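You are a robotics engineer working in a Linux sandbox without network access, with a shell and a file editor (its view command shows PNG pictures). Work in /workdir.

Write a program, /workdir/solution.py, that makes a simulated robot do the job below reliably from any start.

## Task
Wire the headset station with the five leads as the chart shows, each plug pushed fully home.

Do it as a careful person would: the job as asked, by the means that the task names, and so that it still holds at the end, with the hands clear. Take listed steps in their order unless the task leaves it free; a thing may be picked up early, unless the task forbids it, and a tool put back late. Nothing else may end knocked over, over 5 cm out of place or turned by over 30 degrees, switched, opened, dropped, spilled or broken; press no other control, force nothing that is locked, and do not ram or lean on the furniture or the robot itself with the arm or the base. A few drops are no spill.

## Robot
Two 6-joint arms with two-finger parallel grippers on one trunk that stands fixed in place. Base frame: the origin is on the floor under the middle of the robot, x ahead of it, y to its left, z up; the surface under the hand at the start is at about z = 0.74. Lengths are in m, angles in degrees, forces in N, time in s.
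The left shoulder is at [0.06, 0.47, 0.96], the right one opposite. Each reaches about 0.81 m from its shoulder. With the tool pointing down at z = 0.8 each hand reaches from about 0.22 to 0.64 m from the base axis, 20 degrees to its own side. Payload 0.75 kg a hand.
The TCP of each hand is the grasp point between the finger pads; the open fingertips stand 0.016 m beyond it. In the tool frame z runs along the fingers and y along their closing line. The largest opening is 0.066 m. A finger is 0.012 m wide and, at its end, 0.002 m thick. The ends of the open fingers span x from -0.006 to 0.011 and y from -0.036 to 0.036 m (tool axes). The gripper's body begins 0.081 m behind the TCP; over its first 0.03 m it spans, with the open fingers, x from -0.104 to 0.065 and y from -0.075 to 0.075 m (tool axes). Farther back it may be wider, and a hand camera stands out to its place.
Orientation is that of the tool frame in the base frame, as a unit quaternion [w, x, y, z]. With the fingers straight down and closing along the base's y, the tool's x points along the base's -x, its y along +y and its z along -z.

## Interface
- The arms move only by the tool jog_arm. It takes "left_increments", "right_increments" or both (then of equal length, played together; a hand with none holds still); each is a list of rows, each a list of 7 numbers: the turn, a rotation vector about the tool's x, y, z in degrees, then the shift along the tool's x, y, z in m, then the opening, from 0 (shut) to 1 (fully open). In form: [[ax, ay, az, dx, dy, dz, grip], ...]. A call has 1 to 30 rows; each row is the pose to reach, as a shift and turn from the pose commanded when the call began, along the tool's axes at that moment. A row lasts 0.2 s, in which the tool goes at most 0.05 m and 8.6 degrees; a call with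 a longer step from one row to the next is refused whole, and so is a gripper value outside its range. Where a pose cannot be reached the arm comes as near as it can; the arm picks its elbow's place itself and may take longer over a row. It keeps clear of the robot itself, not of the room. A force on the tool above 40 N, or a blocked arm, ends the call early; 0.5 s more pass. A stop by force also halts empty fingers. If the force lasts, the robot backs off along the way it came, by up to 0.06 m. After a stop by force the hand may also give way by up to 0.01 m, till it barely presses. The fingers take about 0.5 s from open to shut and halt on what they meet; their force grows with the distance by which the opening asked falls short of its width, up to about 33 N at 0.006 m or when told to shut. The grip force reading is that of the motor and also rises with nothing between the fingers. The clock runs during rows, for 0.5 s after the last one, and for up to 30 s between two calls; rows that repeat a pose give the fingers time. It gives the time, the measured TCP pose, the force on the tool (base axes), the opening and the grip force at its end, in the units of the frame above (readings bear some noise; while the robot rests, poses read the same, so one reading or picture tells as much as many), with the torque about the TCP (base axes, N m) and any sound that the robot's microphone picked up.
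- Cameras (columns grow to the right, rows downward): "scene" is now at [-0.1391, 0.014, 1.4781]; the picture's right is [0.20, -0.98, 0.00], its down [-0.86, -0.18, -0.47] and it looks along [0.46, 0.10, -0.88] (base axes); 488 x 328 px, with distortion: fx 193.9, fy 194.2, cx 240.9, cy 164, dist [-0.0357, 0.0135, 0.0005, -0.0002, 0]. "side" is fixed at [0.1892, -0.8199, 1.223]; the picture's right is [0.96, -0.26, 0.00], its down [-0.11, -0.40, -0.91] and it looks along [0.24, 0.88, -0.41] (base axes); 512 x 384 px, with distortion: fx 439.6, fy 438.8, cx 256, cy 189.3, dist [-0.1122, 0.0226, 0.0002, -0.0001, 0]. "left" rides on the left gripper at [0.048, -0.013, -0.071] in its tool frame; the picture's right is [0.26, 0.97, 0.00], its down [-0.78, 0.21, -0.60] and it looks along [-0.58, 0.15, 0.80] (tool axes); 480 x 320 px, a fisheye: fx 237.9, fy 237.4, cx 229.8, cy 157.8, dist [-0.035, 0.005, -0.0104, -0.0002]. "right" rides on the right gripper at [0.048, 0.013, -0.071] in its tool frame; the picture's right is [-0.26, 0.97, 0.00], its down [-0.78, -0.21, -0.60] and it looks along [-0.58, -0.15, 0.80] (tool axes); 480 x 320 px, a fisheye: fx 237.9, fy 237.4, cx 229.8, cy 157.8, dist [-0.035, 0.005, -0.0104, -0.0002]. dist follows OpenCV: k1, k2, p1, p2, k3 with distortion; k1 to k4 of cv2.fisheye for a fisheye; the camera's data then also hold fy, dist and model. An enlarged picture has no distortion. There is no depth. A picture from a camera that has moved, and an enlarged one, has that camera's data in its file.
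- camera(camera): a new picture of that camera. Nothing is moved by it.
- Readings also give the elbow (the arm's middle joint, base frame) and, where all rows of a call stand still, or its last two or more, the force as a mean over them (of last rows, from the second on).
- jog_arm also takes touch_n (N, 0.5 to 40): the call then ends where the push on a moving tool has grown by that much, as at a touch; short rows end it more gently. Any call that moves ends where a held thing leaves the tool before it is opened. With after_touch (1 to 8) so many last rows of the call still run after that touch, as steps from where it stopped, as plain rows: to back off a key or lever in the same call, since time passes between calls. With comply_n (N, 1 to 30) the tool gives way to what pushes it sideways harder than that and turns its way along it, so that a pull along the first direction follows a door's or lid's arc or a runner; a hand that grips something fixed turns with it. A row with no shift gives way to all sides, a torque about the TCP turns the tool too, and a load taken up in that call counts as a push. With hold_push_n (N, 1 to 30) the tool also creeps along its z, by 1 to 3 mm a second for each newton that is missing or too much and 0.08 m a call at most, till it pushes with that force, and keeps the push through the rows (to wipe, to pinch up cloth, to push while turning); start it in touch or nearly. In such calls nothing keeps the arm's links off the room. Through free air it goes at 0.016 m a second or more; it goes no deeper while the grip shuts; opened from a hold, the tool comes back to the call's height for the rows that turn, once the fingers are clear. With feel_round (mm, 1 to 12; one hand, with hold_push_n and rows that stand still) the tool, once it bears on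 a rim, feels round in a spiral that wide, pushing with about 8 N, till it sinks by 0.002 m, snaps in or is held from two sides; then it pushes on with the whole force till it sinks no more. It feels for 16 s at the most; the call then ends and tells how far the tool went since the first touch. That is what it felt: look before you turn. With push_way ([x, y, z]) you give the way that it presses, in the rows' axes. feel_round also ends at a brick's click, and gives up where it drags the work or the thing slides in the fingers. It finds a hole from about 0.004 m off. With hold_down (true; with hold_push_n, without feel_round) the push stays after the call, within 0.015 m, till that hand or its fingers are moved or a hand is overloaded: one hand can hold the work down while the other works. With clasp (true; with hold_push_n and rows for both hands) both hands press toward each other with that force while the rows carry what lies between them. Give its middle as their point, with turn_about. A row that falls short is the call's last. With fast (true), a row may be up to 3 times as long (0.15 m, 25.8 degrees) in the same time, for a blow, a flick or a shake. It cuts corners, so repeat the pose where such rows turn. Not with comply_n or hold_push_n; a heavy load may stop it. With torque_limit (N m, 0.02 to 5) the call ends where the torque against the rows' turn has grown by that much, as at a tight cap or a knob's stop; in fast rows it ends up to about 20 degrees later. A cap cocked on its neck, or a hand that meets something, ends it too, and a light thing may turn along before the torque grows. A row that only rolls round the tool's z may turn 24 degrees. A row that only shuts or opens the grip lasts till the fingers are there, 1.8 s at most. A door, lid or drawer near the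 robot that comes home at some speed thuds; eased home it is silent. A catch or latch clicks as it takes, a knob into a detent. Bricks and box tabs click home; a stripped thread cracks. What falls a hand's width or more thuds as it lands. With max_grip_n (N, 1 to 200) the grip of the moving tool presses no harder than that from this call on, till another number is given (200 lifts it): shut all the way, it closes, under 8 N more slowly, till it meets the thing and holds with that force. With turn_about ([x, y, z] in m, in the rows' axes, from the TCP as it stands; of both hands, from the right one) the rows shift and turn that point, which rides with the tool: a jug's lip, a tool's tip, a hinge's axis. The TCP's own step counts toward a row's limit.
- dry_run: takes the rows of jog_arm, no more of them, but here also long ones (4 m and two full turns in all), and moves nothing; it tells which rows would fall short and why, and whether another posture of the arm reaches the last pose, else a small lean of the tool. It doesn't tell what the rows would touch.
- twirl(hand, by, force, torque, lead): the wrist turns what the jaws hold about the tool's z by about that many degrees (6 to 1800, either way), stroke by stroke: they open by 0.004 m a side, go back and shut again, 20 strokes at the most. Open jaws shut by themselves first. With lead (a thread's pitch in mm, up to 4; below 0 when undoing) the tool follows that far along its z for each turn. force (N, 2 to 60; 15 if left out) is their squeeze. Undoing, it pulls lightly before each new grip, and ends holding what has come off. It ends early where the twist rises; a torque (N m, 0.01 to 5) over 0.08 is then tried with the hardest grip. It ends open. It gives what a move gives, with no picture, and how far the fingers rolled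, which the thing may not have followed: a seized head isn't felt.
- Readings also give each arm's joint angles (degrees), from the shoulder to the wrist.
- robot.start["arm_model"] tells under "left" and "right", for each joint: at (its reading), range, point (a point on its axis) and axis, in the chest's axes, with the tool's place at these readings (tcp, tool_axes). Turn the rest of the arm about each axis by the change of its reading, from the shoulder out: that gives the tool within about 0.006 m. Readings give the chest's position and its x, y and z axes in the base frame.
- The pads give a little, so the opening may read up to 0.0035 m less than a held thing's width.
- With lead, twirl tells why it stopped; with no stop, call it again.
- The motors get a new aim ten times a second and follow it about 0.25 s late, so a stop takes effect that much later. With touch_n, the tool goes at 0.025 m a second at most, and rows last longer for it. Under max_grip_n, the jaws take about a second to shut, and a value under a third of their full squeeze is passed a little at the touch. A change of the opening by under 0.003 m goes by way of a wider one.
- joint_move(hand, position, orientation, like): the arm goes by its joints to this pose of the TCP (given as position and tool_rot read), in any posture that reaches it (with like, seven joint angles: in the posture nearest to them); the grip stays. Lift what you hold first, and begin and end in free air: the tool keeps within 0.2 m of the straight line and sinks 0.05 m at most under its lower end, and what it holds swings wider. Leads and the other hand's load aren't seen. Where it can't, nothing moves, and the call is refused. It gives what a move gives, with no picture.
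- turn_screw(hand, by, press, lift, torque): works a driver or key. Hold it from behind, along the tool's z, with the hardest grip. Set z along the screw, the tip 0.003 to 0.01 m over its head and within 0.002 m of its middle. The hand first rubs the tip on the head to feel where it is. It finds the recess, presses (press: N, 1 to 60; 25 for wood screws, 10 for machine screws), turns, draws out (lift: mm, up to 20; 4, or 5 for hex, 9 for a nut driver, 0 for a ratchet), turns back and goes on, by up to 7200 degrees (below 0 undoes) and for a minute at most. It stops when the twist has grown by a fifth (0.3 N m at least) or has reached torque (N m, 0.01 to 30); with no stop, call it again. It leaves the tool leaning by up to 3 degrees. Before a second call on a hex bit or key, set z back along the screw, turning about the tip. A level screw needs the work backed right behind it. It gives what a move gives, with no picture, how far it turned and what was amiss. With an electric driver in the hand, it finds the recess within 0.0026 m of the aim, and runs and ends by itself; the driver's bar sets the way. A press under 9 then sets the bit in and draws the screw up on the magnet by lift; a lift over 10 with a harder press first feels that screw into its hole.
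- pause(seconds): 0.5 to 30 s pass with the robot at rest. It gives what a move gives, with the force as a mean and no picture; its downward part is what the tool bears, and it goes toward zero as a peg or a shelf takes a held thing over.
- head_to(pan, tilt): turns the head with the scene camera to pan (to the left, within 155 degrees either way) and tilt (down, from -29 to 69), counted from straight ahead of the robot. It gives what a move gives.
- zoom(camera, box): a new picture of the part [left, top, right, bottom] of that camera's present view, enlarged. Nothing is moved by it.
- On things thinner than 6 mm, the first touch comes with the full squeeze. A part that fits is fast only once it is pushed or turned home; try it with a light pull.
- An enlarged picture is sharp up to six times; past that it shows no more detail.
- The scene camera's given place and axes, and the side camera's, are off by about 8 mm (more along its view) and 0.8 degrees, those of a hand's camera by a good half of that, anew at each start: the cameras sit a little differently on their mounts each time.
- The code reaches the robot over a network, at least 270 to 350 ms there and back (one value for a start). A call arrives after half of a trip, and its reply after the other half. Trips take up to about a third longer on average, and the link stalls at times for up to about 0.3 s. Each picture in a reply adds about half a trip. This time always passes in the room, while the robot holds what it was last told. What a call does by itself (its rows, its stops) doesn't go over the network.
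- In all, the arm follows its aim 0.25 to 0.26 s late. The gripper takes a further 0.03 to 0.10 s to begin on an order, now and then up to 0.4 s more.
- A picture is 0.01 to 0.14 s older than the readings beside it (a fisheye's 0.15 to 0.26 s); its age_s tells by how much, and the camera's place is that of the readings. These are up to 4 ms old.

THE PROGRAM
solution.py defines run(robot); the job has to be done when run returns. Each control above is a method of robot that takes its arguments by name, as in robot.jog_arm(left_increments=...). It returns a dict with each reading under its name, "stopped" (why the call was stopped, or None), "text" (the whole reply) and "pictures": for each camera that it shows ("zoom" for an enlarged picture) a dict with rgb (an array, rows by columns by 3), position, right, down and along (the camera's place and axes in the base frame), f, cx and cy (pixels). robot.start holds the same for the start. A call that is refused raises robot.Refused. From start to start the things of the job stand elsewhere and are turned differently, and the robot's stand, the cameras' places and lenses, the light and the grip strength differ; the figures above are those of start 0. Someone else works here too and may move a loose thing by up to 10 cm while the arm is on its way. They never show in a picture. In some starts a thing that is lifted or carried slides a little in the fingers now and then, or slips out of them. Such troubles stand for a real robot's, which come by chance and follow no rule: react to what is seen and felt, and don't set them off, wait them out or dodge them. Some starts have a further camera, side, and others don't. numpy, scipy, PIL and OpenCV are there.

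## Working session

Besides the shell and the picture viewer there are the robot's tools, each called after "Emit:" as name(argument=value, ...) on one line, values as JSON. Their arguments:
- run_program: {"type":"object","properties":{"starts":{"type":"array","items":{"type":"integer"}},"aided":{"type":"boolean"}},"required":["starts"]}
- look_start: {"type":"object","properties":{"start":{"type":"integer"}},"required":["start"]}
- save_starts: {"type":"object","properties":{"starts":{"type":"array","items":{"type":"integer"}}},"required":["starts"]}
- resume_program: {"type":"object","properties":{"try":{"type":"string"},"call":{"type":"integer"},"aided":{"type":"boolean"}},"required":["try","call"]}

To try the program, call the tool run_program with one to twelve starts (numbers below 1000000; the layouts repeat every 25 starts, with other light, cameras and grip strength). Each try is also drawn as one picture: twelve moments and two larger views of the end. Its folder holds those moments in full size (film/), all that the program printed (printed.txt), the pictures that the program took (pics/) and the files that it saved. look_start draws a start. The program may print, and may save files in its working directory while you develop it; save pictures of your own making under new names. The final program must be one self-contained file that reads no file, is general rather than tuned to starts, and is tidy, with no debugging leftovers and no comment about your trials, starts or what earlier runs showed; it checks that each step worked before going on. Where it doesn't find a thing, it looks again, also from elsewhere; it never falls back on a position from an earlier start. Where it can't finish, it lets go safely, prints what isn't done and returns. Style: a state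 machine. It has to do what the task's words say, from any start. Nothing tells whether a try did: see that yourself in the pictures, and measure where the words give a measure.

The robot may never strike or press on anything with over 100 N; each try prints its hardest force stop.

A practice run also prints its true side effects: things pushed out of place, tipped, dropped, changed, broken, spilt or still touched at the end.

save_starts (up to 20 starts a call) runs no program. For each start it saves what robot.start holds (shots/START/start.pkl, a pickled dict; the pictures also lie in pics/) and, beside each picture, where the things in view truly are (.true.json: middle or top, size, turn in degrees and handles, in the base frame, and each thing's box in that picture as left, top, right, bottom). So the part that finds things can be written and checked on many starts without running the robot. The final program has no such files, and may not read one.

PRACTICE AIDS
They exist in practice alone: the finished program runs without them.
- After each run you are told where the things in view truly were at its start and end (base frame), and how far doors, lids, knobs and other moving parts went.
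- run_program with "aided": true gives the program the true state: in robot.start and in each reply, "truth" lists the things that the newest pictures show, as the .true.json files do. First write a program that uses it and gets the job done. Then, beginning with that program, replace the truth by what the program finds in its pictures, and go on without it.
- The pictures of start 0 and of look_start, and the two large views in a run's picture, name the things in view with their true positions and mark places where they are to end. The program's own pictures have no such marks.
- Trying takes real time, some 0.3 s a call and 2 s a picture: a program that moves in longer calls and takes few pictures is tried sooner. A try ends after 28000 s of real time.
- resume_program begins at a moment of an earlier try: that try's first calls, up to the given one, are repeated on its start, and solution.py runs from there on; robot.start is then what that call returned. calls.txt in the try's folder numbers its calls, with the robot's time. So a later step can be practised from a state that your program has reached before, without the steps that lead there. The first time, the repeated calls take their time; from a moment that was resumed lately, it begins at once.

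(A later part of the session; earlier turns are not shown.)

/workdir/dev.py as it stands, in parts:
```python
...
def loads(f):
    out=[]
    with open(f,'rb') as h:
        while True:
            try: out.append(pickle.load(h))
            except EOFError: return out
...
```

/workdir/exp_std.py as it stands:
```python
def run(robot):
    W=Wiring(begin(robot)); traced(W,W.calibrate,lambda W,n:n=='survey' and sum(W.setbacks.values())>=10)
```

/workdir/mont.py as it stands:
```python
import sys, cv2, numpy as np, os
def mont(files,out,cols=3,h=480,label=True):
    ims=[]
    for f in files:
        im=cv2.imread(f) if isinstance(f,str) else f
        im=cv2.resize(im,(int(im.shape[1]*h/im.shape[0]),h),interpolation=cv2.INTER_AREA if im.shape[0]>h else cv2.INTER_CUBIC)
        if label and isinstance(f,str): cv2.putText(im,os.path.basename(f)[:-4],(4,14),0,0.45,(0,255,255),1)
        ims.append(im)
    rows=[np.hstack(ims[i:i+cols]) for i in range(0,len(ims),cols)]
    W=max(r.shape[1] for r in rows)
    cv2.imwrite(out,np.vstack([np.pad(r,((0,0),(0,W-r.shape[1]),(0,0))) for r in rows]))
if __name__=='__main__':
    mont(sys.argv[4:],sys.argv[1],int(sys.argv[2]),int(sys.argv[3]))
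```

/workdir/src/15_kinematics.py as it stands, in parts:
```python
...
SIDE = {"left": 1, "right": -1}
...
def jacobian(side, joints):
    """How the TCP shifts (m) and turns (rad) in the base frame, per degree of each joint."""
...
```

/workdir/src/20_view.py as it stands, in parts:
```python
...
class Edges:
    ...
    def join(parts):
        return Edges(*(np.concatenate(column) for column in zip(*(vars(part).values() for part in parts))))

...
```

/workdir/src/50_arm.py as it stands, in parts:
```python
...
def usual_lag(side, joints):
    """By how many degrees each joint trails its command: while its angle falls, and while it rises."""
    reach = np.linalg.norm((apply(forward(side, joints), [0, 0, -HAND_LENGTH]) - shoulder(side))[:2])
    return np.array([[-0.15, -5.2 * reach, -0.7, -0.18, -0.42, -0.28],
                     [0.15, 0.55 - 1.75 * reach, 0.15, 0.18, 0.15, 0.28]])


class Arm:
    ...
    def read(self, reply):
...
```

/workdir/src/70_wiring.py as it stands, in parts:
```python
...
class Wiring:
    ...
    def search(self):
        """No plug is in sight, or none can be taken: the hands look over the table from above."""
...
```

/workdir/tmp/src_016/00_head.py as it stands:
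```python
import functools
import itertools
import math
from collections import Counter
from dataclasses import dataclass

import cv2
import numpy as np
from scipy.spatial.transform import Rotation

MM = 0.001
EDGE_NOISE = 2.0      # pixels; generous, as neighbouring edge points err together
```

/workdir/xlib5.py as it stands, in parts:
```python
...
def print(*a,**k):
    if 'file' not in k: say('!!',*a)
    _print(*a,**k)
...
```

```bash
cd /workdir; cp -r src tmp/src_021
cat > summ.py <<'EOF'
import sys,re,glob
for d in sorted(sum([glob.glob(f'runs/{a}*') for a in sys.argv[1:] if a[0]!='-'],[])):
    L=open(d+'/out.txt').read().split('\n'); print('==',d); cur=''; out=[]
    for l in L:
        m=re.match(r'\[(\d+) t(\d+) r(\d+)\] (\w+) ?(.*)',l)
        if m:
            c,t,r,s,i=m.groups()
            if s=='grasp':
                if cur: out.append(cur)
                i=re.sub(r"Hold\(side='(.)\w+', tilt=(\S+), back=(\S+)\)",r'\1 \2 \3',i).replace(' lead,','').replace('spot None ','').replace(' computer','').replace(' unit','').replace('power supply','psu')
                i=re.sub(r'(\d)\.\d*([ \]])',lambda m:m[1]+m[2],i.split('cost')[1][5:]).join([i.split('cost')[0]+i.split('cost')[1][:5],''])
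                cur=f'{c}: {re.sub(" +"," ",i)} |'
            elif s in('push','put_down','give_back','search','release','take_out'): cur+=' '+{'push':'p','put_down':'down','release':'OK'}.get(s,s)
        elif l.startswith('     held') and 'OK' not in l: cur+=' x'
        elif l.startswith('     gap '): w=l.split(); cur+=f' g#{w[1]}:{w[3]}:'+(w[-1] if w[-1]=='None' else '%.1f'%float(w[-1]))
        elif l.startswith('!!'): cur+='\n    '+l.replace(' lead,','')
        elif l.startswith('   >>'): cur+=' '+('STOP' if 'force' in l else 'REACH' if 'reach' in l else '')+''.join(w.upper() for w in re.findall('pop|thud|click|crack',l))
        elif l.startswith(('END','logfail')): cur+='\n'+l
    out.append(cur)
    for o in out:
        if '-b' not in sys.argv or not re.search(r'\| +(p +OK|down)$',o): print(re.sub(' +',' ',o))
EOF
python3 summ.py 021 | cut -c1-260 | grep -v "charger INPUT: no "
```

```text
== runs/021_start0
26: blue link USB l 3 0.55 2.20 spot [375 350] lying [385 261 745] 3 WAY white | down
41: blue mini USB l 3 0.55 2.27 spot [375 395] lying [391 210 744] -9 WAY white | down
58: white charger INPUT l 18 0.55 2.17 lying [442 61 740] 24 | x p OK
85: white psu USB l 18 0.75 0.11 lying [363 58 742] -86 | p OK
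 !! black mini computer VIDEO: no such plug where it seemed to lie
116: red link DC r 9 0.55 0.78 spot [ 465 -430] lying [ 485 -336 747] -13 WAY yellow | down
131: red psu DC r 9 0.55 1.04 spot [ 465 -475] lying [ 494 -285 746] 8 WAY yellow | down
148: yellow router LAN r 15 0.75 0.39 lying [ 450 -135 747] -1 | p OK
173: yellow mini LAN r 18 0.55 0.50 lying [ 415 -172 745] 71 | p OK
 !! black mini computer VIDEO: no such plug where it seemed to lie
201: black mini VIDEO l 18 1.65 2.12 spot [405 -85] lying [520 96 748] -31 | down
219: black link VIDEO l 42 0.55 1.16 lying [532 123 742 ] -7 | p STOP p p STOP p STOP p STOP p
 !! black link unit VIDEO: the plug doesn't go in give_back down
305: black link VIDEO r 39 0.55 1.64 lying [437 -7 739] 4 | p OK
331: black mini VIDEO r 21 0.55 0.35 lying [ 444 -140 748 ] -42 | p OK
356: red psu DC r 6 0.55 1.35 spot [330 50] lying [ 479 -430 746] 3 | down
374: red psu DC l 21 0.55 0.68 lying [333 44 747] 48 | p OK
403: red link DC l 33 0.55 0.65 lying [365 2 745] -113 | p STOP p STOP p p x p x p
 !! red link unit DC: the plug doesn't go in give_back down
506: red link DC l 24 0.75 0.56 lying [421 11 745] -70 | p OK
533: blue mini USB l 3 0.36 3.31 spot [330 -40] lying [384 343 744] -11 | down
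550: blue mini USB r 18 0.75 0.85 lying [334 -36 745 ] -48 | p OK
577: blue link USB r 27 0.55 0.73 lying [344 -24 742] 117 | p OK g#147:0.73:0.7 g#148:0.97:-0.2 g#149:0.74:-0.4 g#150:0.97:-0.3 g#151:0.87:-0.7 g#152:0.95:-0.5 g#153:0.95:-0.2 g#154:0.82:-0.9 g#155:0.94:0.8 g#156:0.96:-0.2
END 624 1507.1 1153.8027119636536
== runs/021_start3
26: red link DC r 9 0.55 0.95 spot [ 345 -340] lying [ 418 -208 747] 15 WAY yellow | down
41: red psu DC r 12 0.55 1.35 spot [ 345 -385] lying [ 399 -167 747] 13 WAY yellow | down
58: yellow router LAN r 18 0.55 0.46 lying [398 -44 746] -28 | p OK
85: yellow mini LAN r 18 0.55 0.49 lying [376 -80 747] 67 | p OK
109: blue mini USB l 9 0.55 1.99 spot [345 -55] lying [468 294 745 ] -23 | down
126: blue mini USB r 15 0.75 0.44 lying [335 -61 743] -74 | p OK
157: blue link USB l 21 0.55 1.07 lying [393 252 738] 67 | p OK
185: white charger INPUT l 12 0.55 0.08 lying [380 152 740] 12 | p OK
212: white psu USB l 12 0.75 0.27 lying [372 147 744] -78 | p OK
235: black mini VIDEO l 12 0.75 2.32 spot [390 -40] lying [447 147 743] -39 | down
253: black link VIDEO l 21 0.55 0.42 lying [478 184 741] 9 | p OK
280: black mini VIDEO r 15 0.75 1.08 lying [389 -43 745 ] -43 | p OK
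309: red psu DC r 9 0.55 2.08 spot [330 80] lying [ 362 -341 747] -3 | down
326: red psu DC l 18 0.55 0.41 lying [333 84 741] 42 | p OK
356: red link DC l 21 0.75 0.72 lying [328 100 746] -107 | p p OK g#101:0.51:None g#102:0.37:None g#103:0.47:None
 !! white charger INPUT: the plug is not in its socket g#104:0.96:0.2 g#105:0.78:-0.4 g#106:0.91:1.0 g#107:0.93:-0.2 g#108:0.95:-0.2 g#109:0.92:0.8 g#110:0.80:-0.8 g#111:0.93:-0.0 g#112:0.94:-0.7
END 478 1157.9 802.897709608078
== runs/021_start5
26: blue link USB l 3 0.55 0.66 spot [375 410] lying [466 333 745] 15 WAY white | down
41: blue mini USB l 24 0.55 1.10 spot [330 425] lying [477 286 745 ] 14 WAY white | down
58: white charger INPUT l 18 0.75 0.30 lying [477 -9 741] -31 | p OK
87: white psu USB l 15 0.55 0.34 lying [388 88 743] -69 | p OK
111: red link DC r 30 0.55 0.93 spot [ 420 -370] lying [ 454 -268 748] -22 WAY yellow | down
126: red psu DC r 15 0.55 0.74 spot [ 390 -400] lying [ 468 -216 748] 5 WAY yellow | down
143: yellow router LAN r 15 0.55 0.43 lying [378 -87 748 ] 1 | p OK
171: yellow mini LAN r 12 0.75 0.53 lying [ 343 -122 744] 76 | p OK
195: black mini VIDEO l 18 0.55 0.88 spot [375 -70] lying [456 105 743] -22 | down
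213: black link VIDEO l 21 0.55 -0.35 lying [478 157 741] 11 | p OK
244: black mini VIDEO r 21 0.75 0.59 lying [384 -68 745] -46 | p p p OK
289: red psu DC r 6 0.55 1.87 spot [330 50] lying [ 417 -364 747] -15 | down
306: red psu DC l 21 0.55 0.15 lying [332 41 747] 51 | p p STOP p STOP p p p
 !! red power supply DC: the plug doesn't go in give_back down
384: red psu DC l 12 0.55 0.53 lying [414 205 746] 6 | p OK
410: red link DC l 21 0.75 0.73 lying [340 77 745 ] -104 | p p p STOP p p STOP p
 !! red link unit DC: the plug doesn't go in give_back down
510: red link DC l 12 0.75 1.00 lying [424 62 747] -48 | p p OK
549: blue mini USB l 27 0.36 2.08 spot [390 -70] lying [359 395 746] 22 | down
567: blue mini USB r 18 0.75 0.74 lying [395 -61 745] -45 | p p OK
610: blue link USB r 27 0.55 0.17 lying [322 31 736] 100 |
 !! blue link unit USB: the plug is no longer to be seen
619: blue link USB r 39 0.36 0.61 lying [324 28 740 ] 100 |
 !! blue link unit USB: the plug is no longer to be seen
628: blue link USB r 15 0.75 0.60 lying [321 31 735] 100 | p p STOP p p REACH p p
 !! blue link unit USB: the plug doesn't go in give_back down
745: blue link USB r 24 0.55 0.04 lying [426 -2 742] 47 | p STOP OK g#174:0.44:None g#175:0.45:None g#176:0.57:None
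 !! white charger INPUT: the plug is not in its socket g#177:0.95:-0.4 g#178:0.92:-0.4 g#179:0.97:-0.7 g#180:0.74:0.0 g#181:0.95:0.4 g#182:0.95:1.6 g#183:0.71:-0.2 g#184:0.93:0.2 g#185:0.94:-0.2
END 831 2142.9 1625.9961521625519
== runs/021_start6
26: red link DC r 12 0.55 0.81 spot [ 465 -325] lying [ 439 -197 747] 17 WAY yellow | down
41: red psu DC r 9 0.55 0.89 spot [ 450 -370] lying [ 421 -150 747] 37 WAY yellow | down
58: yellow router LAN r 18 0.55 -0.17 lying [503 -87 747] 26 | p OK
84: yellow mini LAN r 18 0.55 0.38 lying [452 -90 746] 55 | p OK
109: white psu USB l 21 0.55 0.59 spot [465 80] lying [459 62 744] 15 WAY blue | down
124: blue mini USB l 9 0.55 1.58 spot [360 -55] lying [457 379 745] 14 | down
141: blue link USB l 30 0.55 0.32 lying [376 291 744] 64 | p p p x p p p
 !! blue link unit USB: the plug doesn't go in give_back down
241: blue mini USB r 21 0.75 0.13 lying [ 369 -107 742] -79 | p STOP p STOP OK STOP
282: blue link USB r 24 1.65 3.05 spot [360 140] lying [382 54 741] 110 TIPPED |
 !! blue link unit USB: the fingers have not shut on the plug alone
302: blue link USB l 18 0.55 1.20 lying [416 49 743] 63 | p OK
328: white charger INPUT l 15 0.55 0.08 lying [446 108 739] 13 | p OK
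357: white psu USB l 15 0.55 0.55 lying [425 130 744] -70 | p OK
380: black mini VIDEO l 15 0.55 1.67 spot [345 -70] lying [462 172 744] -20 | down
398: black link VIDEO l 21 0.55 0.07 lying [465 218 741] 31 | p OK
429: black mini VIDEO r 15 0.75 0.12 lying [336 -69 743] -78 | p OK
454: red psu DC r 9 0.55 1.19 spot [345 50] lying [ 457 -316 747] 13 | down
471: red psu DC l 18 0.55 0.41 lying [347 43 745] 50 | p OK
496: red link DC l 21 0.55 0.70 lying [377 102 746] -104 | p OK g#128:0.50:None g#129:0.45:None g#130:0.52:None
 !! white charger INPUT: the plug is not in its socket g#131:0.95:0.1 g#132:0.93:0.8 g#133:0.96:-0.3 g#134:0.88:-0.9 g#135:0.95:-0.7 g#136:0.94:0.9 g#137:0.73:-0.1 g#138:0.93:0.2 g#139:0.93:-0.6
END 588 1442.6 1071.4227802753448
```

```bash
cd /workdir; cat > seg.py <<'EOF'
import sys,re,glob
d=glob.glob(f'runs/{sys.argv[1]}')[0]; a,b=int(sys.argv[2]),int(sys.argv[3]); c=0; row=''
for l in open(d+'/out.txt'):
    l=l.rstrip(); m=re.match(r'\[(\d+) ',l)
    if m: c=int(m[1])
    if not a<=c<=b: continue
    l=re.sub(' +',' ',l).replace('[ ','[').replace(' ]',']')
    if l.startswith(' tip'): t=re.match(r' tip \d+ (\[.*?\]) F \[(.*?)\]',l); row+=' '+t[1]+'F('+' '.join('%.0f'%float(x) for x in t[2].split())+')'; continue
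    if l.startswith(' >>'): row+=' '+('STOP' if 'force' in l else 'REACH' if 'reach' in l else '')+''.join(w.upper() for w in re.findall('snap|pop|thud|click|crack',l)); continue
    if row: print('   ',row); row=''
    l=re.sub(r' sg \[.*?\]','',l); l=re.sub(r' at \[.*?\]','',l); l=re.sub(r' t\d+ r\d+','',l)
    if not re.match(r'\[\d+\] (align|push|lift|carry)',l): print(l[:190])
print(row)
EOF
python3 seg.py 021_start5 306 345; python3 seg.py 021_start0 403 440; python3 seg.py 021_start6 141 180
```

```text
[306] grasp red lead, power supply DC Hold(side='left', tilt=21, back=0.55) cost 0.15 spot None lying [332.4 41.6 747.8] 51
 move 307 l err [-1.4 1.2 -3.4] [-0.1 -0.1 0.2] F [3. -6.9 -1.1] w 38.1
 lying 83 OK barrel 0.89 [330.9 40.3 748. 0. 0. 50.8] true red plug d[3.4 -2.4 2.] yaw 2 tilt 90 | barrel:0.97>0.89 barrel:0.82>0.89
 gaps [[10.9, 0.11], [10.9, 0.0]]
 move 309 l err [1.4 0.2 0.3] [-0.1 0. -0.] F [-0.8 2.8 -0.3] w 21.9
 move 310 l err [0.7 2. -0.1] [-0.3 -0.2 -0.] F [-0.7 0. 0.] w 21.6
 face 84 power supply DC 1.00 187 d [-1. -0.4 -0.4 -0.1 0.1 0.]
 held 84 barrel 0.93 92 d [-0.4 -0. 1. 0. -3.1 0.1] OK
 face 85 power supply DC 1.00 175 d [0. 0.6 -0.3 0. 0.1 -0.]
     [-2.9 1.3 1.8]F(-0 1 0) [2.5 -0.2 0.7]F(-5 2 0) [4.3 -0.2 0.9]F(-4 1 0) [5.6 -0.1 -1.4]F(-12 6 2) [7.4 -0.3 -5.6]F(-14 6 2) [9.3 -0.5 -9.2]F(-15 5 7)
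 face 86 power supply DC 1.00 193 d [0.1 -0.2 0.2 -0. 0. 0.]
 held 86 barrel 0.93 132 d [-5.5 -0.2 7.1 0.1 -15. -0.5] OK
 face 87 power supply DC 0.97 188 d [0.7 2.9 -2.3 0.4 0. -0.1]
     [-3. 0.2 2.3]F(-4 2 -2) [2.2 -0.2 2.]F(-9 4 -5) [3.5 -0.3 2.]F(1 -1 -2) [4.4 -0.4 1.6]F(-16 8 6) STOP
 face 88 power supply DC 0.98 174 d [0.1 0.3 -0. 0.5 0.1 -0.1]
 held 88 barrel 0.93 129 d [-0.2 0.1 -0.5 0.1 3.2 0.5] OK
 face 89 power supply DC 0.98 181 d [0.2 -1.2 0.4 0.5 0.1 -0.1]
     [-1.7 0.8 -0.9]F(-6 5 -2) [1.3 0.7 -0.7]F(-10 4 -0) [2.7 0.1 -0.3]F(-14 8 -2) [4.3 0.2 -0.6]F(-19 10 2) STOP
 face 90 power supply DC 0.98 179 d [-0.1 0.4 0.1 0.4 0.1 -0.1]
 held 90 barrel 0.93 133 d [-0.2 0. 0.9 -0. -4.3 0.1] OK
 face 91 power supply DC 0.97 188 d [0.2 0.5 -0.8 0.5 0.1 -0.1]

[403] grasp red lead, link unit DC Hold(side='left', tilt=33, back=0.55) cost 0.65 spot None lying [365.7 2.6 745.7] -113
 move 404 l err [0.2 1.5 0.] [0. 0.4 0.] F [-5.4 5.8 -1.3] w 37.6
 lying 109 OK barrel 0.94 [363.1 5.3 745.4 -0. -0. -113.3] true red plug d[-2.9 -6. -0.6] yaw -3 tilt 90 | barrel:0.97>0.94 barrel:0.96>0.94
 gaps [[10.9, 0.01], [10.9, 0.13]]
 move 406 l err [1.5 -1. 1.6] [-0.2 0.1 0.2] F [4. -3.8 -1.9] w 21.7
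 move 407 l err [-0. 0. 1.] [-0.2 -0.1 0.1] F [0.9 -0.5 -0.9] w 21.7
 face 110 link unit DC 0.00 0 d [0. -0. -0. 0. 0. 0.]
 face 110 link unit DC 0.67 14 d [-5.4 -3.8 -10.2 0.1 -0. -0.]
 held 110 barrel 0.96 65 d [-0.5 0.1 0.7 0. -3. -0.4] OK
 face 111 link unit DC 0.00 0 d [-0. 0. 0. 0. 0. 0.]
 face 111 link unit DC 0.32 11 d [-0.1 9.7 8. -0. -0. 0.]
     [-2.1 1.5 1.5]F(1 -2 -2) [2.3 1.2 1.1]F(-15 17 -4) [4.8 1.1 1.]F(-5 2 -0) [6. 1. 0.7]F(-19 16 3) STOP
 face 112 link unit DC 0.00 0 d [0. 0. -0. 0. 0. 0.]
 face 112 link unit DC 0.00 0 d [0. 0. -0. 0. 0. 0.]
 held 112 barrel 0.96 72 d [-0.3 0.1 0.7 0.1 -3.4 0.5] OK
 face 113 link unit DC 0.00 0 d [0. 0. 0. 0. 0. 0.]
 face 113 link unit DC 0.26 10 d [0.5 9.6 8.8 -0. -0. -0.]
     [-1.2 2.2 4.4]F(-6 10 -1) [-2.3 1.1 1.7]F(8 -10 -2) [1.9 1.7 1.7]F(-13 15 -3) [4. 1.4 1.4]F(4 -7 0) [6.1 1.7 -2.9]F(-5 1 2) STOP
 face 114 link unit DC 0.00 0 d [0. 0. -0. 0. 0. 0.]
 face 114 link unit DC 0.30 14 d [-0.3 11.5 11.3 -0. -0. 0.]
 held 114 barrel 0.90 86 d [-1.1 -0.1 2.6 -0.1 -10.6 -0.2] OK
 face 115 link unit DC 0.00 0 d [0. -0. 0. 0. 0. 0.]
 face 115 link unit DC 0.28 17 d [1.7 9.6 9.8 -0. 0. -0.]

[141] grasp blue lead, link unit USB Hold(side='left', tilt=30, back=0.55) cost 0.32 spot None lying [376.3 291.7 744.7] 64
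 move 142 l err [0.4 -1.6 -0.2] [0.1 0. 0.] F [2. -2.7 -1.2] w 43.9
 lying 43 OK USB-A 0.97 [373.2 290.8 745.5 0. 0. 63.5] true blue plug d[0.1 1.4 0.5] yaw 1 tilt 88 | USB-A:0.97>0.97 USB-A:0.93>0.97
 gaps [[14.0, 0.15], [14.0, 0.0]]
 move 144 l err [0.4 -0.1 -0.2] [-0. 0.1 -0.1] F [0.8 -0.9 -2.1] w 27.8
 move 145 l err [0.2 -0.6 0.7] [0.2 0.2 0.2] F [-0.1 -0.5 -2.2] w 27.8
 face 44 link unit USB 1.00 231 d [-0.7 0.3 -0.2 -0.1 0.1 0.]
 held 44 USB-A 0.93 170 d [-1.1 0.3 -0.1 -0.2 -19.2 0.9] OK
 face 45 link unit USB 1.00 311 d [2.7 -0.1 -0.2 -0.1 -0.1 0.1]
     [-2.5 1.4 -1.8]F(6 -6 -1) [-2.6 0.6 1.9]F(-8 9 -2) [3.1 -0.6 -0.1]F(10 -12 0) [11.9 -5.3 33.]F(-20 17 6) [8.2 1.3 37.6]F(-2 2 -4) [13.5 4.7 49.3]F(-4 4 1) [13.2 8.9 52.2]F(1 -1 0)
 face 46 link unit USB 1.00 317 d [-0.2 0.6 -0.6 -0.1 -0. 0.1]
 held 46 USB-A 0.67 84 d [-0. 0.4 -1.5 -0.2 14.3 0.1] OK
 face 47 link unit USB 1.00 273 d [-1.1 -0.5 0.5 -0.2 0.1 0.1]
     [-1.6 1.7 2.1]F(-8 10 -1) [4.2 1.3 -0.1]F(8 -9 -3) [5.9 2.5 -0.5]F(-4 6 -2) [9.4 1.1 -3.2]F(4 -8 -2) [11.2 -0.7 -6.]F(-5 2 -1) [15.1 -1.9 -4.4]F(8 -12 3)
 face 48 link unit USB 1.00 302 d [-0.7 0.1 0.5 -0.2 0.1 0.]
 held 48 USB-A 0.68 80 d [-3.7 0.1 -6.2 0.3 15.8 0.4] OK
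 face 49 link unit USB 0.99 244 d [-1.6 -0.5 -0.9 -0. 0. 0.1]
 [-1. 0.7 0.5]F(-6 9 -0) [-3.3 1.5 -2.9]F(-2 5 -1) [4.1 1.2 -0.2]F(2 -2 -1) [6.4 0.2 0.]F(2 -2 -1) [8.4 -1.9 -1.7]F(2 -7 -2) [9.9 -4.8 -3.5]F(1 -7 -1) [12.3 -7.5 -5.1]F(-1 -1 -1)
```

```bash
cd /workdir; cat > pushes.py <<'EOF'
import sys,re,glob
import numpy as np
TIP={'white charger':6.7,'white power':9,'blue':9,'red':9,'black':8.6,'yellow':12.6}
rows=[]
for d in sorted(sum([glob.glob(f'runs/{a}*') for a in sys.argv[1:] if a[0]!='-'],[])):
    st=''; cur=None; n=0; held=''
    for l in open(d+'/out.txt'):
        m=re.match(r'\[(\d+) t(\d+) r(\d+)\] (\w+) ?(.*)',l)
        if m:
            c,t,r,st,i=m.groups()
            if st=='grasp': name=re.sub(r"Hold\(side='(.)\w+', tilt=(\S+), back=(\S+)\).*",r'\1 \2 \3',i).replace(' lead,',''); n=0
            if st=='align': face=[]; held='-'
            if st=='push': n+=1; cur=dict(run=d.split('_start')[1],call=c,name=name,n=n,tips=[],snap=False,stop=False,held=held,face=face); rows.append(cur)
        if st=='align':
            m=re.match(r'\s+held \d+ \S+ (\S+) (\d+) d \[(.*?)\]',l)
            if m: v=[float(x) for x in m[3].split()]; held='%.1f %.1f %.0f'%(v[0],v[2],v[4])+('' if 'OK' in l else 'x')
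            m=re.match(r'\s+face (\d+) .*? (\d\.\d\d) (\d+) d',l)
            if m: face.append(m[3])
        if st=='push':
            m=re.match(r'\s+tip \d+ \[(.*?)\]',l)
            if m: cur['tips'].append([float(x) for x in m[1].split()])
            if l.startswith('   >>'): cur['snap']|='snap' in l; cur['stop']|='force' in l
for r in sorted(rows,key=lambda r:r['name'].split()[0]+(r['name'].split()[1] if r['name'].startswith('white') else '')):
    if r['n']>1 and '-a' not in sys.argv: continue
    T=[t for t in r['tips']]; k=max([i for i,t in enumerate(T) if t[0]<-0.5] or [0])
    w=r['name'].split()
    print('%2s:%-3s %-6s %-4s %s n%d'%(r['run'],r['call'],w[0],w[1][:4],' '.join(w[-3:]),r['n']),'OK' if r['snap'] else '--','S' if r['stop'] else ' ','h(%s)'%r['held'],'f'+'/'.join(r['face']),' '.join('(%.1f %.1f %.1f)'%tuple(t) for t in T[k:k+5]))
EOF
python3 pushes.py 021
```

```text
 0:231 black  link l 42 0.55 n1 -- S h(-1.5 1.8 -2) f302/313 (-1.7 1.5 1.6) (2.7 0.7 -0.7) (3.9 1.0 -1.0)
 0:316 black  link r 39 0.55 n1 OK   h(-0.7 0.3 -0) f333/339 (-2.1 -1.0 0.5) (2.1 -1.0 -0.8) (3.3 -0.3 -0.6) (5.8 0.6 -0.9)
 0:343 black  mini r 21 0.55 n1 OK   h(-1.3 1.4 -1) f401/349 (-2.6 -0.6 1.6) (2.9 -0.4 -0.2) (3.9 -0.5 -0.2) (6.5 -0.4 -0.7)
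 3:265 black  link l 21 0.55 n1 OK   h(-0.8 2.2 -1) f397/395 (-1.9 1.5 2.1) (2.4 0.7 -0.2) (3.2 0.7 0.0) (6.0 0.8 -0.4)
 3:291 black  mini r 15 0.75 n1 OK   h(-0.2 0.1 3) f400/400 (-2.2 -2.2 1.0) (0.9 -0.7 2.0) (2.9 -0.2 -0.2) (6.2 1.1 -0.6) (7.9 1.0 -2.1)
 5:224 black  link l 21 0.55 n1 OK   h(-0.9 0.2 -3) f367/371 (-2.5 0.3 2.1) (2.2 0.6 -0.3) (3.4 -0.1 -0.3) (6.1 0.0 -0.5) (7.1 -0.1 -0.6)
 5:256 black  mini r 21 0.75 n1 --   h(-0.7 2.6 -2) f342/369 (-1.4 -1.3 1.5) (2.2 -1.3 -1.2) (4.2 -0.6 -1.1) (6.4 0.0 -3.6) (7.8 0.1 -6.4)
 6:410 black  link l 21 0.55 n1 OK   h(-2.1 5.1 -2) f381/351 (-2.5 0.4 2.6) (2.3 0.3 -0.2) (3.4 -0.1 -0.3) (7.9 -0.4 -1.4)
 6:440 black  mini r 15 0.75 n1 OK   h(-0.5 1.0 2) f435/417 (-2.8 -0.4 0.6) (1.5 0.6 0.6) (3.1 0.4 0.5) (5.8 0.3 -1.7) (7.9 0.1 -3.4)
 0:562 blue   mini r 18 0.75 n1 OK   h(-0.9 0.8 -0) f325/324 (-2.4 -0.4 0.5) (2.3 -0.3 0.6) (3.3 0.1 0.4) (7.2 -0.1 0.0)
 0:589 blue   link r 27 0.55 n1 OK   h(-0.1 0.4 0) f289/277 (-2.1 -1.6 0.1) (1.9 -0.3 0.4) (3.3 0.2 0.2) (6.5 0.5 -0.0)
 3:137 blue   mini r 15 0.75 n1 OK   h(-0.9 1.7 -4) f310/305 (-1.7 -1.7 2.4) (2.7 0.9 -0.7) (3.1 1.1 -0.6) (5.2 1.5 -1.1) (8.0 2.0 -3.4)
 3:168 blue   link l 21 0.55 n1 OK   h(-0.3 -0.6 5) f314/280 (-0.8 1.5 1.5) (2.2 1.0 1.3) (3.7 0.3 1.2) (6.0 0.2 0.8)
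 5:578 blue   mini r 18 0.75 n1 --   h(-1.2 0.1 2) f292/249 (-1.5 -0.6 1.3) (2.5 -0.5 0.1) (3.7 -0.0 -0.1) (5.9 0.5 -2.6) (7.7 0.6 -6.9)
 5:640 blue   link r 15 0.75 n1 --   h(-0.2 -0.5 6) f320/248 (-3.4 -0.9 1.9) (2.0 -0.7 -0.4) (3.6 -0.1 -0.5) (5.5 0.6 -2.5) (6.9 0.6 -7.1)
 5:756 blue   link r 24 0.55 n1 OK S h(0.1 -0.0 2) f303/233 (-3.6 -2.3 1.2) (2.7 -0.0 1.3) (4.0 0.6 1.1) (6.4 0.9 0.5) (9.8 1.3 -1.6)
 6:152 blue   link l 30 0.55 n1 --   h(-1.1 -0.1 -19) f231/311 (-2.6 0.6 1.9) (3.1 -0.6 -0.1) (11.9 -5.3 33.0) (8.2 1.3 37.6) (13.5 4.7 49.3)
 6:252 blue   mini r 21 0.75 n1 -- S h(-0.3 -0.5 0) f325/290 (-1.8 -1.3 1.1) (2.4 0.4 -0.9) (3.3 0.1 -1.0) (6.4 0.0 -4.1) (7.7 0.4 -8.1)
 6:313 blue   link l 18 0.55 n1 OK   h(0.1 -1.5 -0) f304/311 (-1.1 0.5 1.7) (2.1 0.0 0.5) (3.8 -0.7 0.3) (6.4 -0.6 -0.2)
 0:385 red    powe l 21 0.55 n1 OK   h(0.3 0.1 -2) f0/12/0/19 (-2.2 0.9 0.0) (2.5 1.9 1.1) (4.3 2.2 0.8)
 0:415 red    link l 33 0.55 n1 -- S h(-0.5 0.7 -3) f0/14/0/11 (-2.1 1.5 1.5) (2.3 1.2 1.1) (4.8 1.1 1.0) (6.0 1.0 0.7)
 0:517 red    link l 24 0.75 n1 OK   h(-1.5 -0.6 2) f0/7/0/13 (-2.8 -0.4 -0.4) (2.3 1.6 0.1) (3.8 1.8 0.0)
 3:337 red    powe l 18 0.55 n1 OK   h(-0.3 1.2 -6) f194/193 (-2.3 1.3 -0.1) (2.8 0.9 1.8) (4.2 0.7 1.9) (5.8 0.6 0.4)
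 3:368 red    link l 21 0.75 n1 --   h(-2.4 0.3 -4) f182/184 (-2.1 1.2 2.0) (3.1 1.0 1.0) (4.4 0.9 1.0) (6.6 0.6 -0.9) (7.3 0.6 -3.8)
 5:317 red    powe l 21 0.55 n1 --   h(-0.4 1.0 -3) f187/175 (-2.9 1.3 1.8) (2.5 -0.2 0.7) (4.3 -0.2 0.9) (5.6 -0.1 -1.4) (7.4 -0.3 -5.6)
 5:395 red    powe l 12 0.55 n1 OK   h(-0.8 0.5 -2) f194/179 (-1.2 0.7 1.2) (2.3 -0.0 1.3) (4.1 0.1 1.2) (5.7 -0.4 -0.1)
 5:422 red    link l 21 0.75 n1 --   h(0.1 0.1 0) f187/159 (-1.2 2.2 1.5) (2.0 -0.7 1.0) (4.3 -1.2 0.9) (5.7 -1.4 -1.9) (7.0 -1.5 -5.7)
 5:521 red    link l 12 0.75 n1 --   h(-0.0 0.4 -0) f182/178 (-1.8 1.3 0.5) (2.6 -0.0 0.3) (3.8 -0.2 0.0) (5.9 -0.5 -3.0) (7.1 -1.0 -7.3)
 6:482 red    powe l 18 0.55 n1 OK   h(-0.3 0.4 -2) f175/180 (-0.8 0.8 0.6) (2.3 0.2 1.1) (4.3 0.1 0.7)
 6:507 red    link l 21 0.55 n1 OK   h(0.7 0.7 -2) f165/173 (-2.6 1.4 1.4) (3.1 -0.1 0.8) (3.7 -0.0 0.7) (7.1 -0.3 -1.0)
 0:70  white  char l 18 0.55 n1 OK   h(-0.1 0.4 0x) f71/88 (-2.8 0.6 0.9) (4.3 0.5 2.0) (4.3 0.9 0.4) (5.5 0.8 -2.9)
 3:197 white  char l 12 0.55 n1 OK   h(-0.5 2.2 -2) f284/244 (-2.1 0.7 1.1) (3.7 -0.3 0.9) (3.9 -0.3 -0.4) (6.6 1.1 -2.8)
 5:70  white  char l 18 0.75 n1 OK   h(-0.5 2.0 -4) f259/242 (-2.6 0.8 1.9) (3.2 -0.5 1.2) (4.9 -1.1 -0.2) (7.3 -0.0 -2.2)
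 6:340 white  char l 15 0.55 n1 OK   h(-1.1 1.8 -2) f263/241 (-2.7 0.1 1.7) (4.1 0.3 0.7) (4.3 -0.0 -0.8) (7.2 0.3 -2.7)
 0:97  white  powe l 18 0.75 n1 OK   h(-1.5 2.1 -2) f180/204 (-2.0 1.8 0.7) (1.9 0.6 0.4) (4.1 1.1 0.3)
 3:223 white  powe l 12 0.75 n1 OK   h(-0.9 2.3 -4) f325/324 (-2.5 0.3 1.7) (1.2 0.8 0.3) (3.6 0.7 0.4)
 5:98  white  powe l 15 0.55 n1 OK   h(0.2 -0.7 2) f325/312 (-1.3 0.7 1.6) (2.5 -0.1 0.9) (3.6 -0.2 1.0) (7.2 -0.3 -0.0)
 6:368 white  powe l 15 0.55 n1 OK   h(-0.7 -0.9 3) f325/287 (-2.5 1.2 0.8) (2.1 0.6 0.3) (3.7 0.2 0.2)
 0:159 yellow rout r 15 0.75 n1 OK   h(-0.7 0.6 -2) f263/214 (-2.5 -0.4 0.8) (2.9 -0.7 0.3) (5.4 -0.5 0.2)
 0:184 yellow mini r 18 0.55 n1 OK   h(-0.6 1.2 -2) f244/236 (-1.2 -0.5 1.5) (2.7 -0.4 0.7) (6.2 -0.3 0.8)
 3:70  yellow rout r 18 0.55 n1 OK   h(0.0 -0.0 0) f285/204 (-0.9 -1.4 0.6) (3.1 -0.3 -0.4) (4.4 0.2 -0.1) (10.4 0.8 -0.4)
 3:96  yellow mini r 18 0.55 n1 OK   h(-1.3 0.2 -1) f239/224 (-2.2 -0.7 1.7) (2.7 0.2 0.4) (4.1 0.7 0.2) (11.2 1.2 -0.1)
 5:154 yellow rout r 15 0.55 n1 OK   h(-0.0 0.4 0) f116/139 (-2.8 -1.2 0.6) (2.6 -1.1 0.4) (5.0 -0.7 0.3) (11.2 -0.1 -1.9)
 5:182 yellow mini r 12 0.75 n1 OK   h(-0.5 1.4 -3) f137/162 (-2.2 -1.1 1.2) (3.0 -0.4 0.2) (5.7 0.3 0.1) (9.5 0.4 -1.3)
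 6:69  yellow rout r 18 0.55 n1 OK   h(-0.9 0.1 -1) f282/271 (-1.1 -1.0 0.4) (4.3 -0.1 0.2) (5.5 -0.1 0.1) (10.3 -0.6 -0.3)
 6:96  yellow mini r 18 0.55 n1 OK   h(-0.9 0.2 -2) f293/275 (-3.2 -0.7 1.5) (2.6 0.1 -0.0) (3.7 0.6 0.0) (9.7 0.7 -0.9)
```

```bash
cd /workdir; cat > tmp/stiff.py <<'EOF'
import sys; sys.path.insert(0,'/workdir')
from dev import *
for d in sorted(glob.glob('runs/021*')):
  M=loads(d+'/moves.pkl')
  for side in SIDE:
    rows=[];adrift=False
    for m in M:
        if m['side']!=side: continue
        if not m['ok']: adrift=True; continue
        if m['tag'] in('sight_socket','survey'): adrift=False
        if adrift or m['tag']!='push': continue
        J=jacobian(side,m['q'])*180/np.pi; tau=J.T@np.concatenate([m['F'],m['M']])
        rows.append((np.radians(m['cmd']-m['q']-usual_lag(side,m['q']).mean(0)),tau))
    D=np.array([r[0] for r in rows]); T=np.array([r[1] for r in rows])
    out=[]
    for j in range(6):
        ok=np.abs(D[:,j])<0.2
        a=np.polyfit(D[ok,j],-T[ok,j],1); res=-T[ok,j]-np.polyval(a,D[ok,j]); out.append('%5.0f(%.2f/%.2f)'%(a[0],res.std(),T[ok,j].std()))
    print(d[5:],side[0],len(rows),' '.join(out))
EOF
python3 tmp/stiff.py
```

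```text
021_start0 l 34   189(0.60/0.73)    -1(1.45/1.45)   228(2.08/2.26)    64(0.21/0.33)   104(1.28/1.49)     6(0.04/0.05)
021_start0 r 32   100(0.89/0.94)   -17(1.49/1.49)   204(2.04/2.31)    46(0.21/0.30)    96(1.24/1.40)     3(0.05/0.05)
021_start3 l 44   180(0.40/0.70)   -29(1.08/1.08)   282(1.60/2.03)    50(0.21/0.33)    81(0.94/1.10)    11(0.05/0.07)
021_start3 r 30   120(0.37/0.59)  -200(1.23/1.39)   461(1.93/2.74)    40(0.23/0.28)   124(1.18/1.57)    10(0.05/0.08)
021_start5 l 78   170(0.44/0.85)    11(2.02/2.02)   204(2.60/2.84)    49(0.17/0.30)   106(1.54/1.76)     7(0.05/0.06)
021_start5 r 69   189(0.52/0.95)   111(2.09/2.16)   -44(2.83/2.85)    38(0.22/0.31)    92(1.61/1.85)     8(0.06/0.07)
021_start6 l 82   172(0.63/0.81)     0(1.38/1.38)     2(1.99/1.99)    36(0.20/0.26)    34(1.26/1.30)     5(0.05/0.05)
021_start6 r 22   196(0.45/0.77)   104(1.52/1.60)    37(2.21/2.22)    48(0.19/0.24)    89(1.07/1.24)    12(0.04/0.10)
```

```bash
cd /workdir && ls && wc -l src/*.py && cat src/00_head.py src/10_geometry.py src/15_kinematics.py
```

```text
an1.py
an2.py
dev.py
exp.py
exp_std.py
facecal.py
fingercal.py
glyphs_dev.py
kin_test.py
mkexp.sh
mont.py
pics
plugcal.py
pushes.py
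runs
seg.py
shots
silcal.py
solution.py
src
start0
summ.py
tmp
tools.py
xlib.py
xlib2.py
xlib3.py
xlib4.py
xlib5.py
   15 src/00_head.py
   82 src/10_geometry.py
   78 src/15_kinematics.py
  184 src/20_view.py
   19 src/25_glyphs.py
  167 src/30_faces.py
   39 src/35_hand.py
  129 src/40_plugs.py
  105 src/42_station.py
  170 src/45_table.py
  134 src/50_arm.py
   67 src/55_cameras.py
  165 src/60_plan.py
  476 src/70_wiring.py
    2 src/90_run.py
 1832 total
import contextlib
import functools
import itertools
import math
import re
from collections import Counter
from dataclasses import dataclass

import cv2
import numpy as np
from scipy.spatial.transform import Rotation

MM = 0.001
EDGE_NOISE = 2.0      # pixels; generous, as neighbouring edge points err together

# ---------------------------------------------------------------------------------------------
# Poses: 4 x 4 matrices, lengths in metres
# ---------------------------------------------------------------------------------------------

def pose(position=(0, 0, 0), rotation=np.eye(3)):
    """One pose, or an array of them."""
    matrix = np.zeros(np.broadcast_shapes(np.shape(position)[:-1], np.shape(rotation)[:-2]) + (4, 4))
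    matrix[..., :3, :3], matrix[..., :3, 3], matrix[..., 3, 3] = rotation, position, 1
    return matrix


def turn(axes, *degrees):
    """A rotation about the named axes, each turned along with those before it; or an array of them."""
    matrix = np.eye(3)
    for axis, angle in zip(axes, map(np.radians, degrees)):
        still, a, b = {"x": (0, 1, 2), "y": (1, 2, 0), "z": (2, 0, 1)}[axis]
        single = np.zeros(np.shape(angle) + (3, 3))
        single[..., still, still] = 1
        single[..., a, a] = single[..., b, b] = np.cos(angle)
        single[..., a, b], single[..., b, a] = -np.sin(angle), np.sin(angle)
        matrix = matrix @ single
    return matrix


def ahead(millimetres):
    return pose([millimetres * MM, 0, 0])


def up(millimetres):
    return pose([0, 0, millimetres * MM])


def inverse(matrix):
    return pose(-matrix[:3, :3].T @ matrix[:3, 3], matrix[:3, :3].T)


def apply(matrix, points):
    if matrix.ndim == 3:
        return points @ matrix[:, :3, :3].transpose(0, 2, 1) + matrix[:, None, :3, 3]
    return np.asarray(points, float) @ matrix[:3, :3].T + matrix[:3, 3]


def step_of(matrix):
    """A pose as six numbers: its shift, then its rotation vector in radians."""
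    return np.concatenate([matrix[:3, 3], Rotation.from_matrix(matrix[:3, :3]).as_rotvec()])


def pose_of(step):
    return pose(step[:3], Rotation.from_rotvec(step[3:]).as_matrix())


def unit(vectors):
    vectors = np.asarray(vectors, float)
    return vectors / np.maximum(np.linalg.norm(vectors, axis=-1, keepdims=True), 1e-12)


def heading(matrix):
    """The direction of a pose's x axis seen from above, in degrees."""
    return math.degrees(math.atan2(matrix[1, 0], matrix[0, 0]))


def levelled(matrix):
    return pose(matrix[:3, 3], turn("z", heading(matrix)))


def distance(one, other):
    return float(np.linalg.norm(one[:3, 3] - other[:3, 3]))


def box(xs, ys, zs):
    return np.array(list(itertools.product(xs, ys, zs)), float)


def wrapped(degrees):
    return (degrees + 180.0) % 360.0 - 180.0


def spread(millimetres, degrees):
    """Standard deviations of a pose step, from shifts in mm and turns in degrees."""
    return np.concatenate([np.broadcast_to(millimetres, 3) * MM, np.radians(np.broadcast_to(degrees, 3))])


# ---------------------------------------------------------------------------------------------
# The arms' kinematics. Joints, in degrees: base, shoulder, elbow, forearm roll, wrist, wrist roll
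# ---------------------------------------------------------------------------------------------

SIDE = {"left": 1, "right": -1}
UPPER_ARM, FOREARM, HAND_LENGTH = np.array([0.06, 0.0, 0.30]), 0.30, 0.1995
LOWEST, HIGHEST = np.array([-120, -60, 25, -150, 9, -170]), np.array([120, 69.5, 165, 150, 122, 170])
EASY_ROOM = np.array([20, 16, 20, 80, 24, 30])
TOOL_AXES = np.array([[0, 0, 1], [0, 1, 0], [-1, 0, 0]], float)


def shoulder(side):
    return np.array([0.06, 0.47 * SIDE[side], 0.96])


def forward(side, joints):
    sign = SIDE[side]
    upper = pose(shoulder(side), turn("zy", -sign * joints[0], joints[1]))
    lower = upper @ pose(UPPER_ARM, turn("y", joints[2] - 90))
    wrist = lower @ pose([FOREARM, 0, 0], turn("xyx", -sign * joints[3], joints[4], -sign * joints[5]))
    return wrist @ pose([HAND_LENGTH, 0, 0], TOOL_AXES)


def backward(side, tool):
    """The joints for a tool pose, or an array of them, with the elbow up and the wrist bent down."""
    def slope(rise, run):
        return np.degrees(np.arctan2(rise, run))

    def corner(a, b, opposite):
        return np.degrees(np.arccos(np.clip((a * a + b * b - opposite ** 2) / (2 * a * b), -1, 1)))

    x, y, z = np.moveaxis(tool[..., :3, 3] - HAND_LENGTH * tool[..., :3, 2] - shoulder(side), -1, 0)
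    upper, span, offset = np.linalg.norm(UPPER_ARM), np.sqrt(x * x + y * y + z * z), slope(*UPPER_ARM[::2])
    base = slope(y, x)
    lift = slope(np.hypot(x, y), z) - corner(upper, span, FOREARM) - offset
    elbow = 180 - corner(upper, FOREARM, span) + offset
    rest = turn("yz", 90 - lift - elbow, -base) @ tool[..., :3, :3] @ TOOL_AXES.T
    bend = np.degrees(np.arccos(np.clip(rest[..., 0, 0], -1, 1)))
    roll, spin = slope(rest[..., 1, 0], -rest[..., 2, 0]), slope(rest[..., 0, 1], rest[..., 0, 2])
    return np.stack([-SIDE[side] * base, lift, elbow, -SIDE[side] * roll, bend, -SIDE[side] * spin], axis=-1)


def strain(side, tool):
    """0 for an easy posture; it grows near a joint's limit or a straight wrist, and is infinite beyond."""
    joints = backward(side, tool)
    room = np.minimum(joints - LOWEST, HIGHEST - joints)
    return np.where(room > 0, np.clip(1 - room / EASY_ROOM, 0, 1) ** 2, np.inf).sum(axis=-1)


def jacobian(side, joints):
    """How the TCP shifts (m) and turns (rad) in the base frame, per degree of each joint."""
    here, columns = forward(side, joints), []
    for change in np.eye(6) * 0.01:
        there = forward(side, joints + change)
        columns.append(step_of(pose(there[:3, 3] - here[:3, 3], there[:3, :3] @ here[:3, :3].T)) / 0.01)
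    return np.array(columns).T


def line(start, end, shift=0.03, degrees=6.0):
    """Poses from start, left out, to end, in steps no longer than those given."""
    whole = step_of(inverse(start) @ end)
    count = math.ceil(max(np.linalg.norm(whole[:3]) / shift, math.degrees(np.linalg.norm(whole[3:])) / degrees, 1))
    return [start @ pose_of(whole * k / count) for k in range(1, count + 1)]


def sweep(side, start, end, shift):
    """Like a line, but the tool turns as the joints take it: the wrist neither straightens nor wraps."""
    first, last = backward(side, start), backward(side, end)
    count = math.ceil(max(distance(start, end) / shift, np.abs(last - first).max() / 7.5, 1))
    return [pose(start[:3, 3] + share * (end - start)[:3, 3], forward(side, first + share * (last - first))[:3, :3])
            for share in np.arange(1, count + 1) / count]


def aim(position, yaw=0.0, tilt=0.0):
    """A tool pose: fingers down, leaning ahead by tilt, closing across the direction yaw."""
    return pose(position, turn("zy", yaw, -tilt) @ np.diag([-1.0, 1.0, -1.0]))
```

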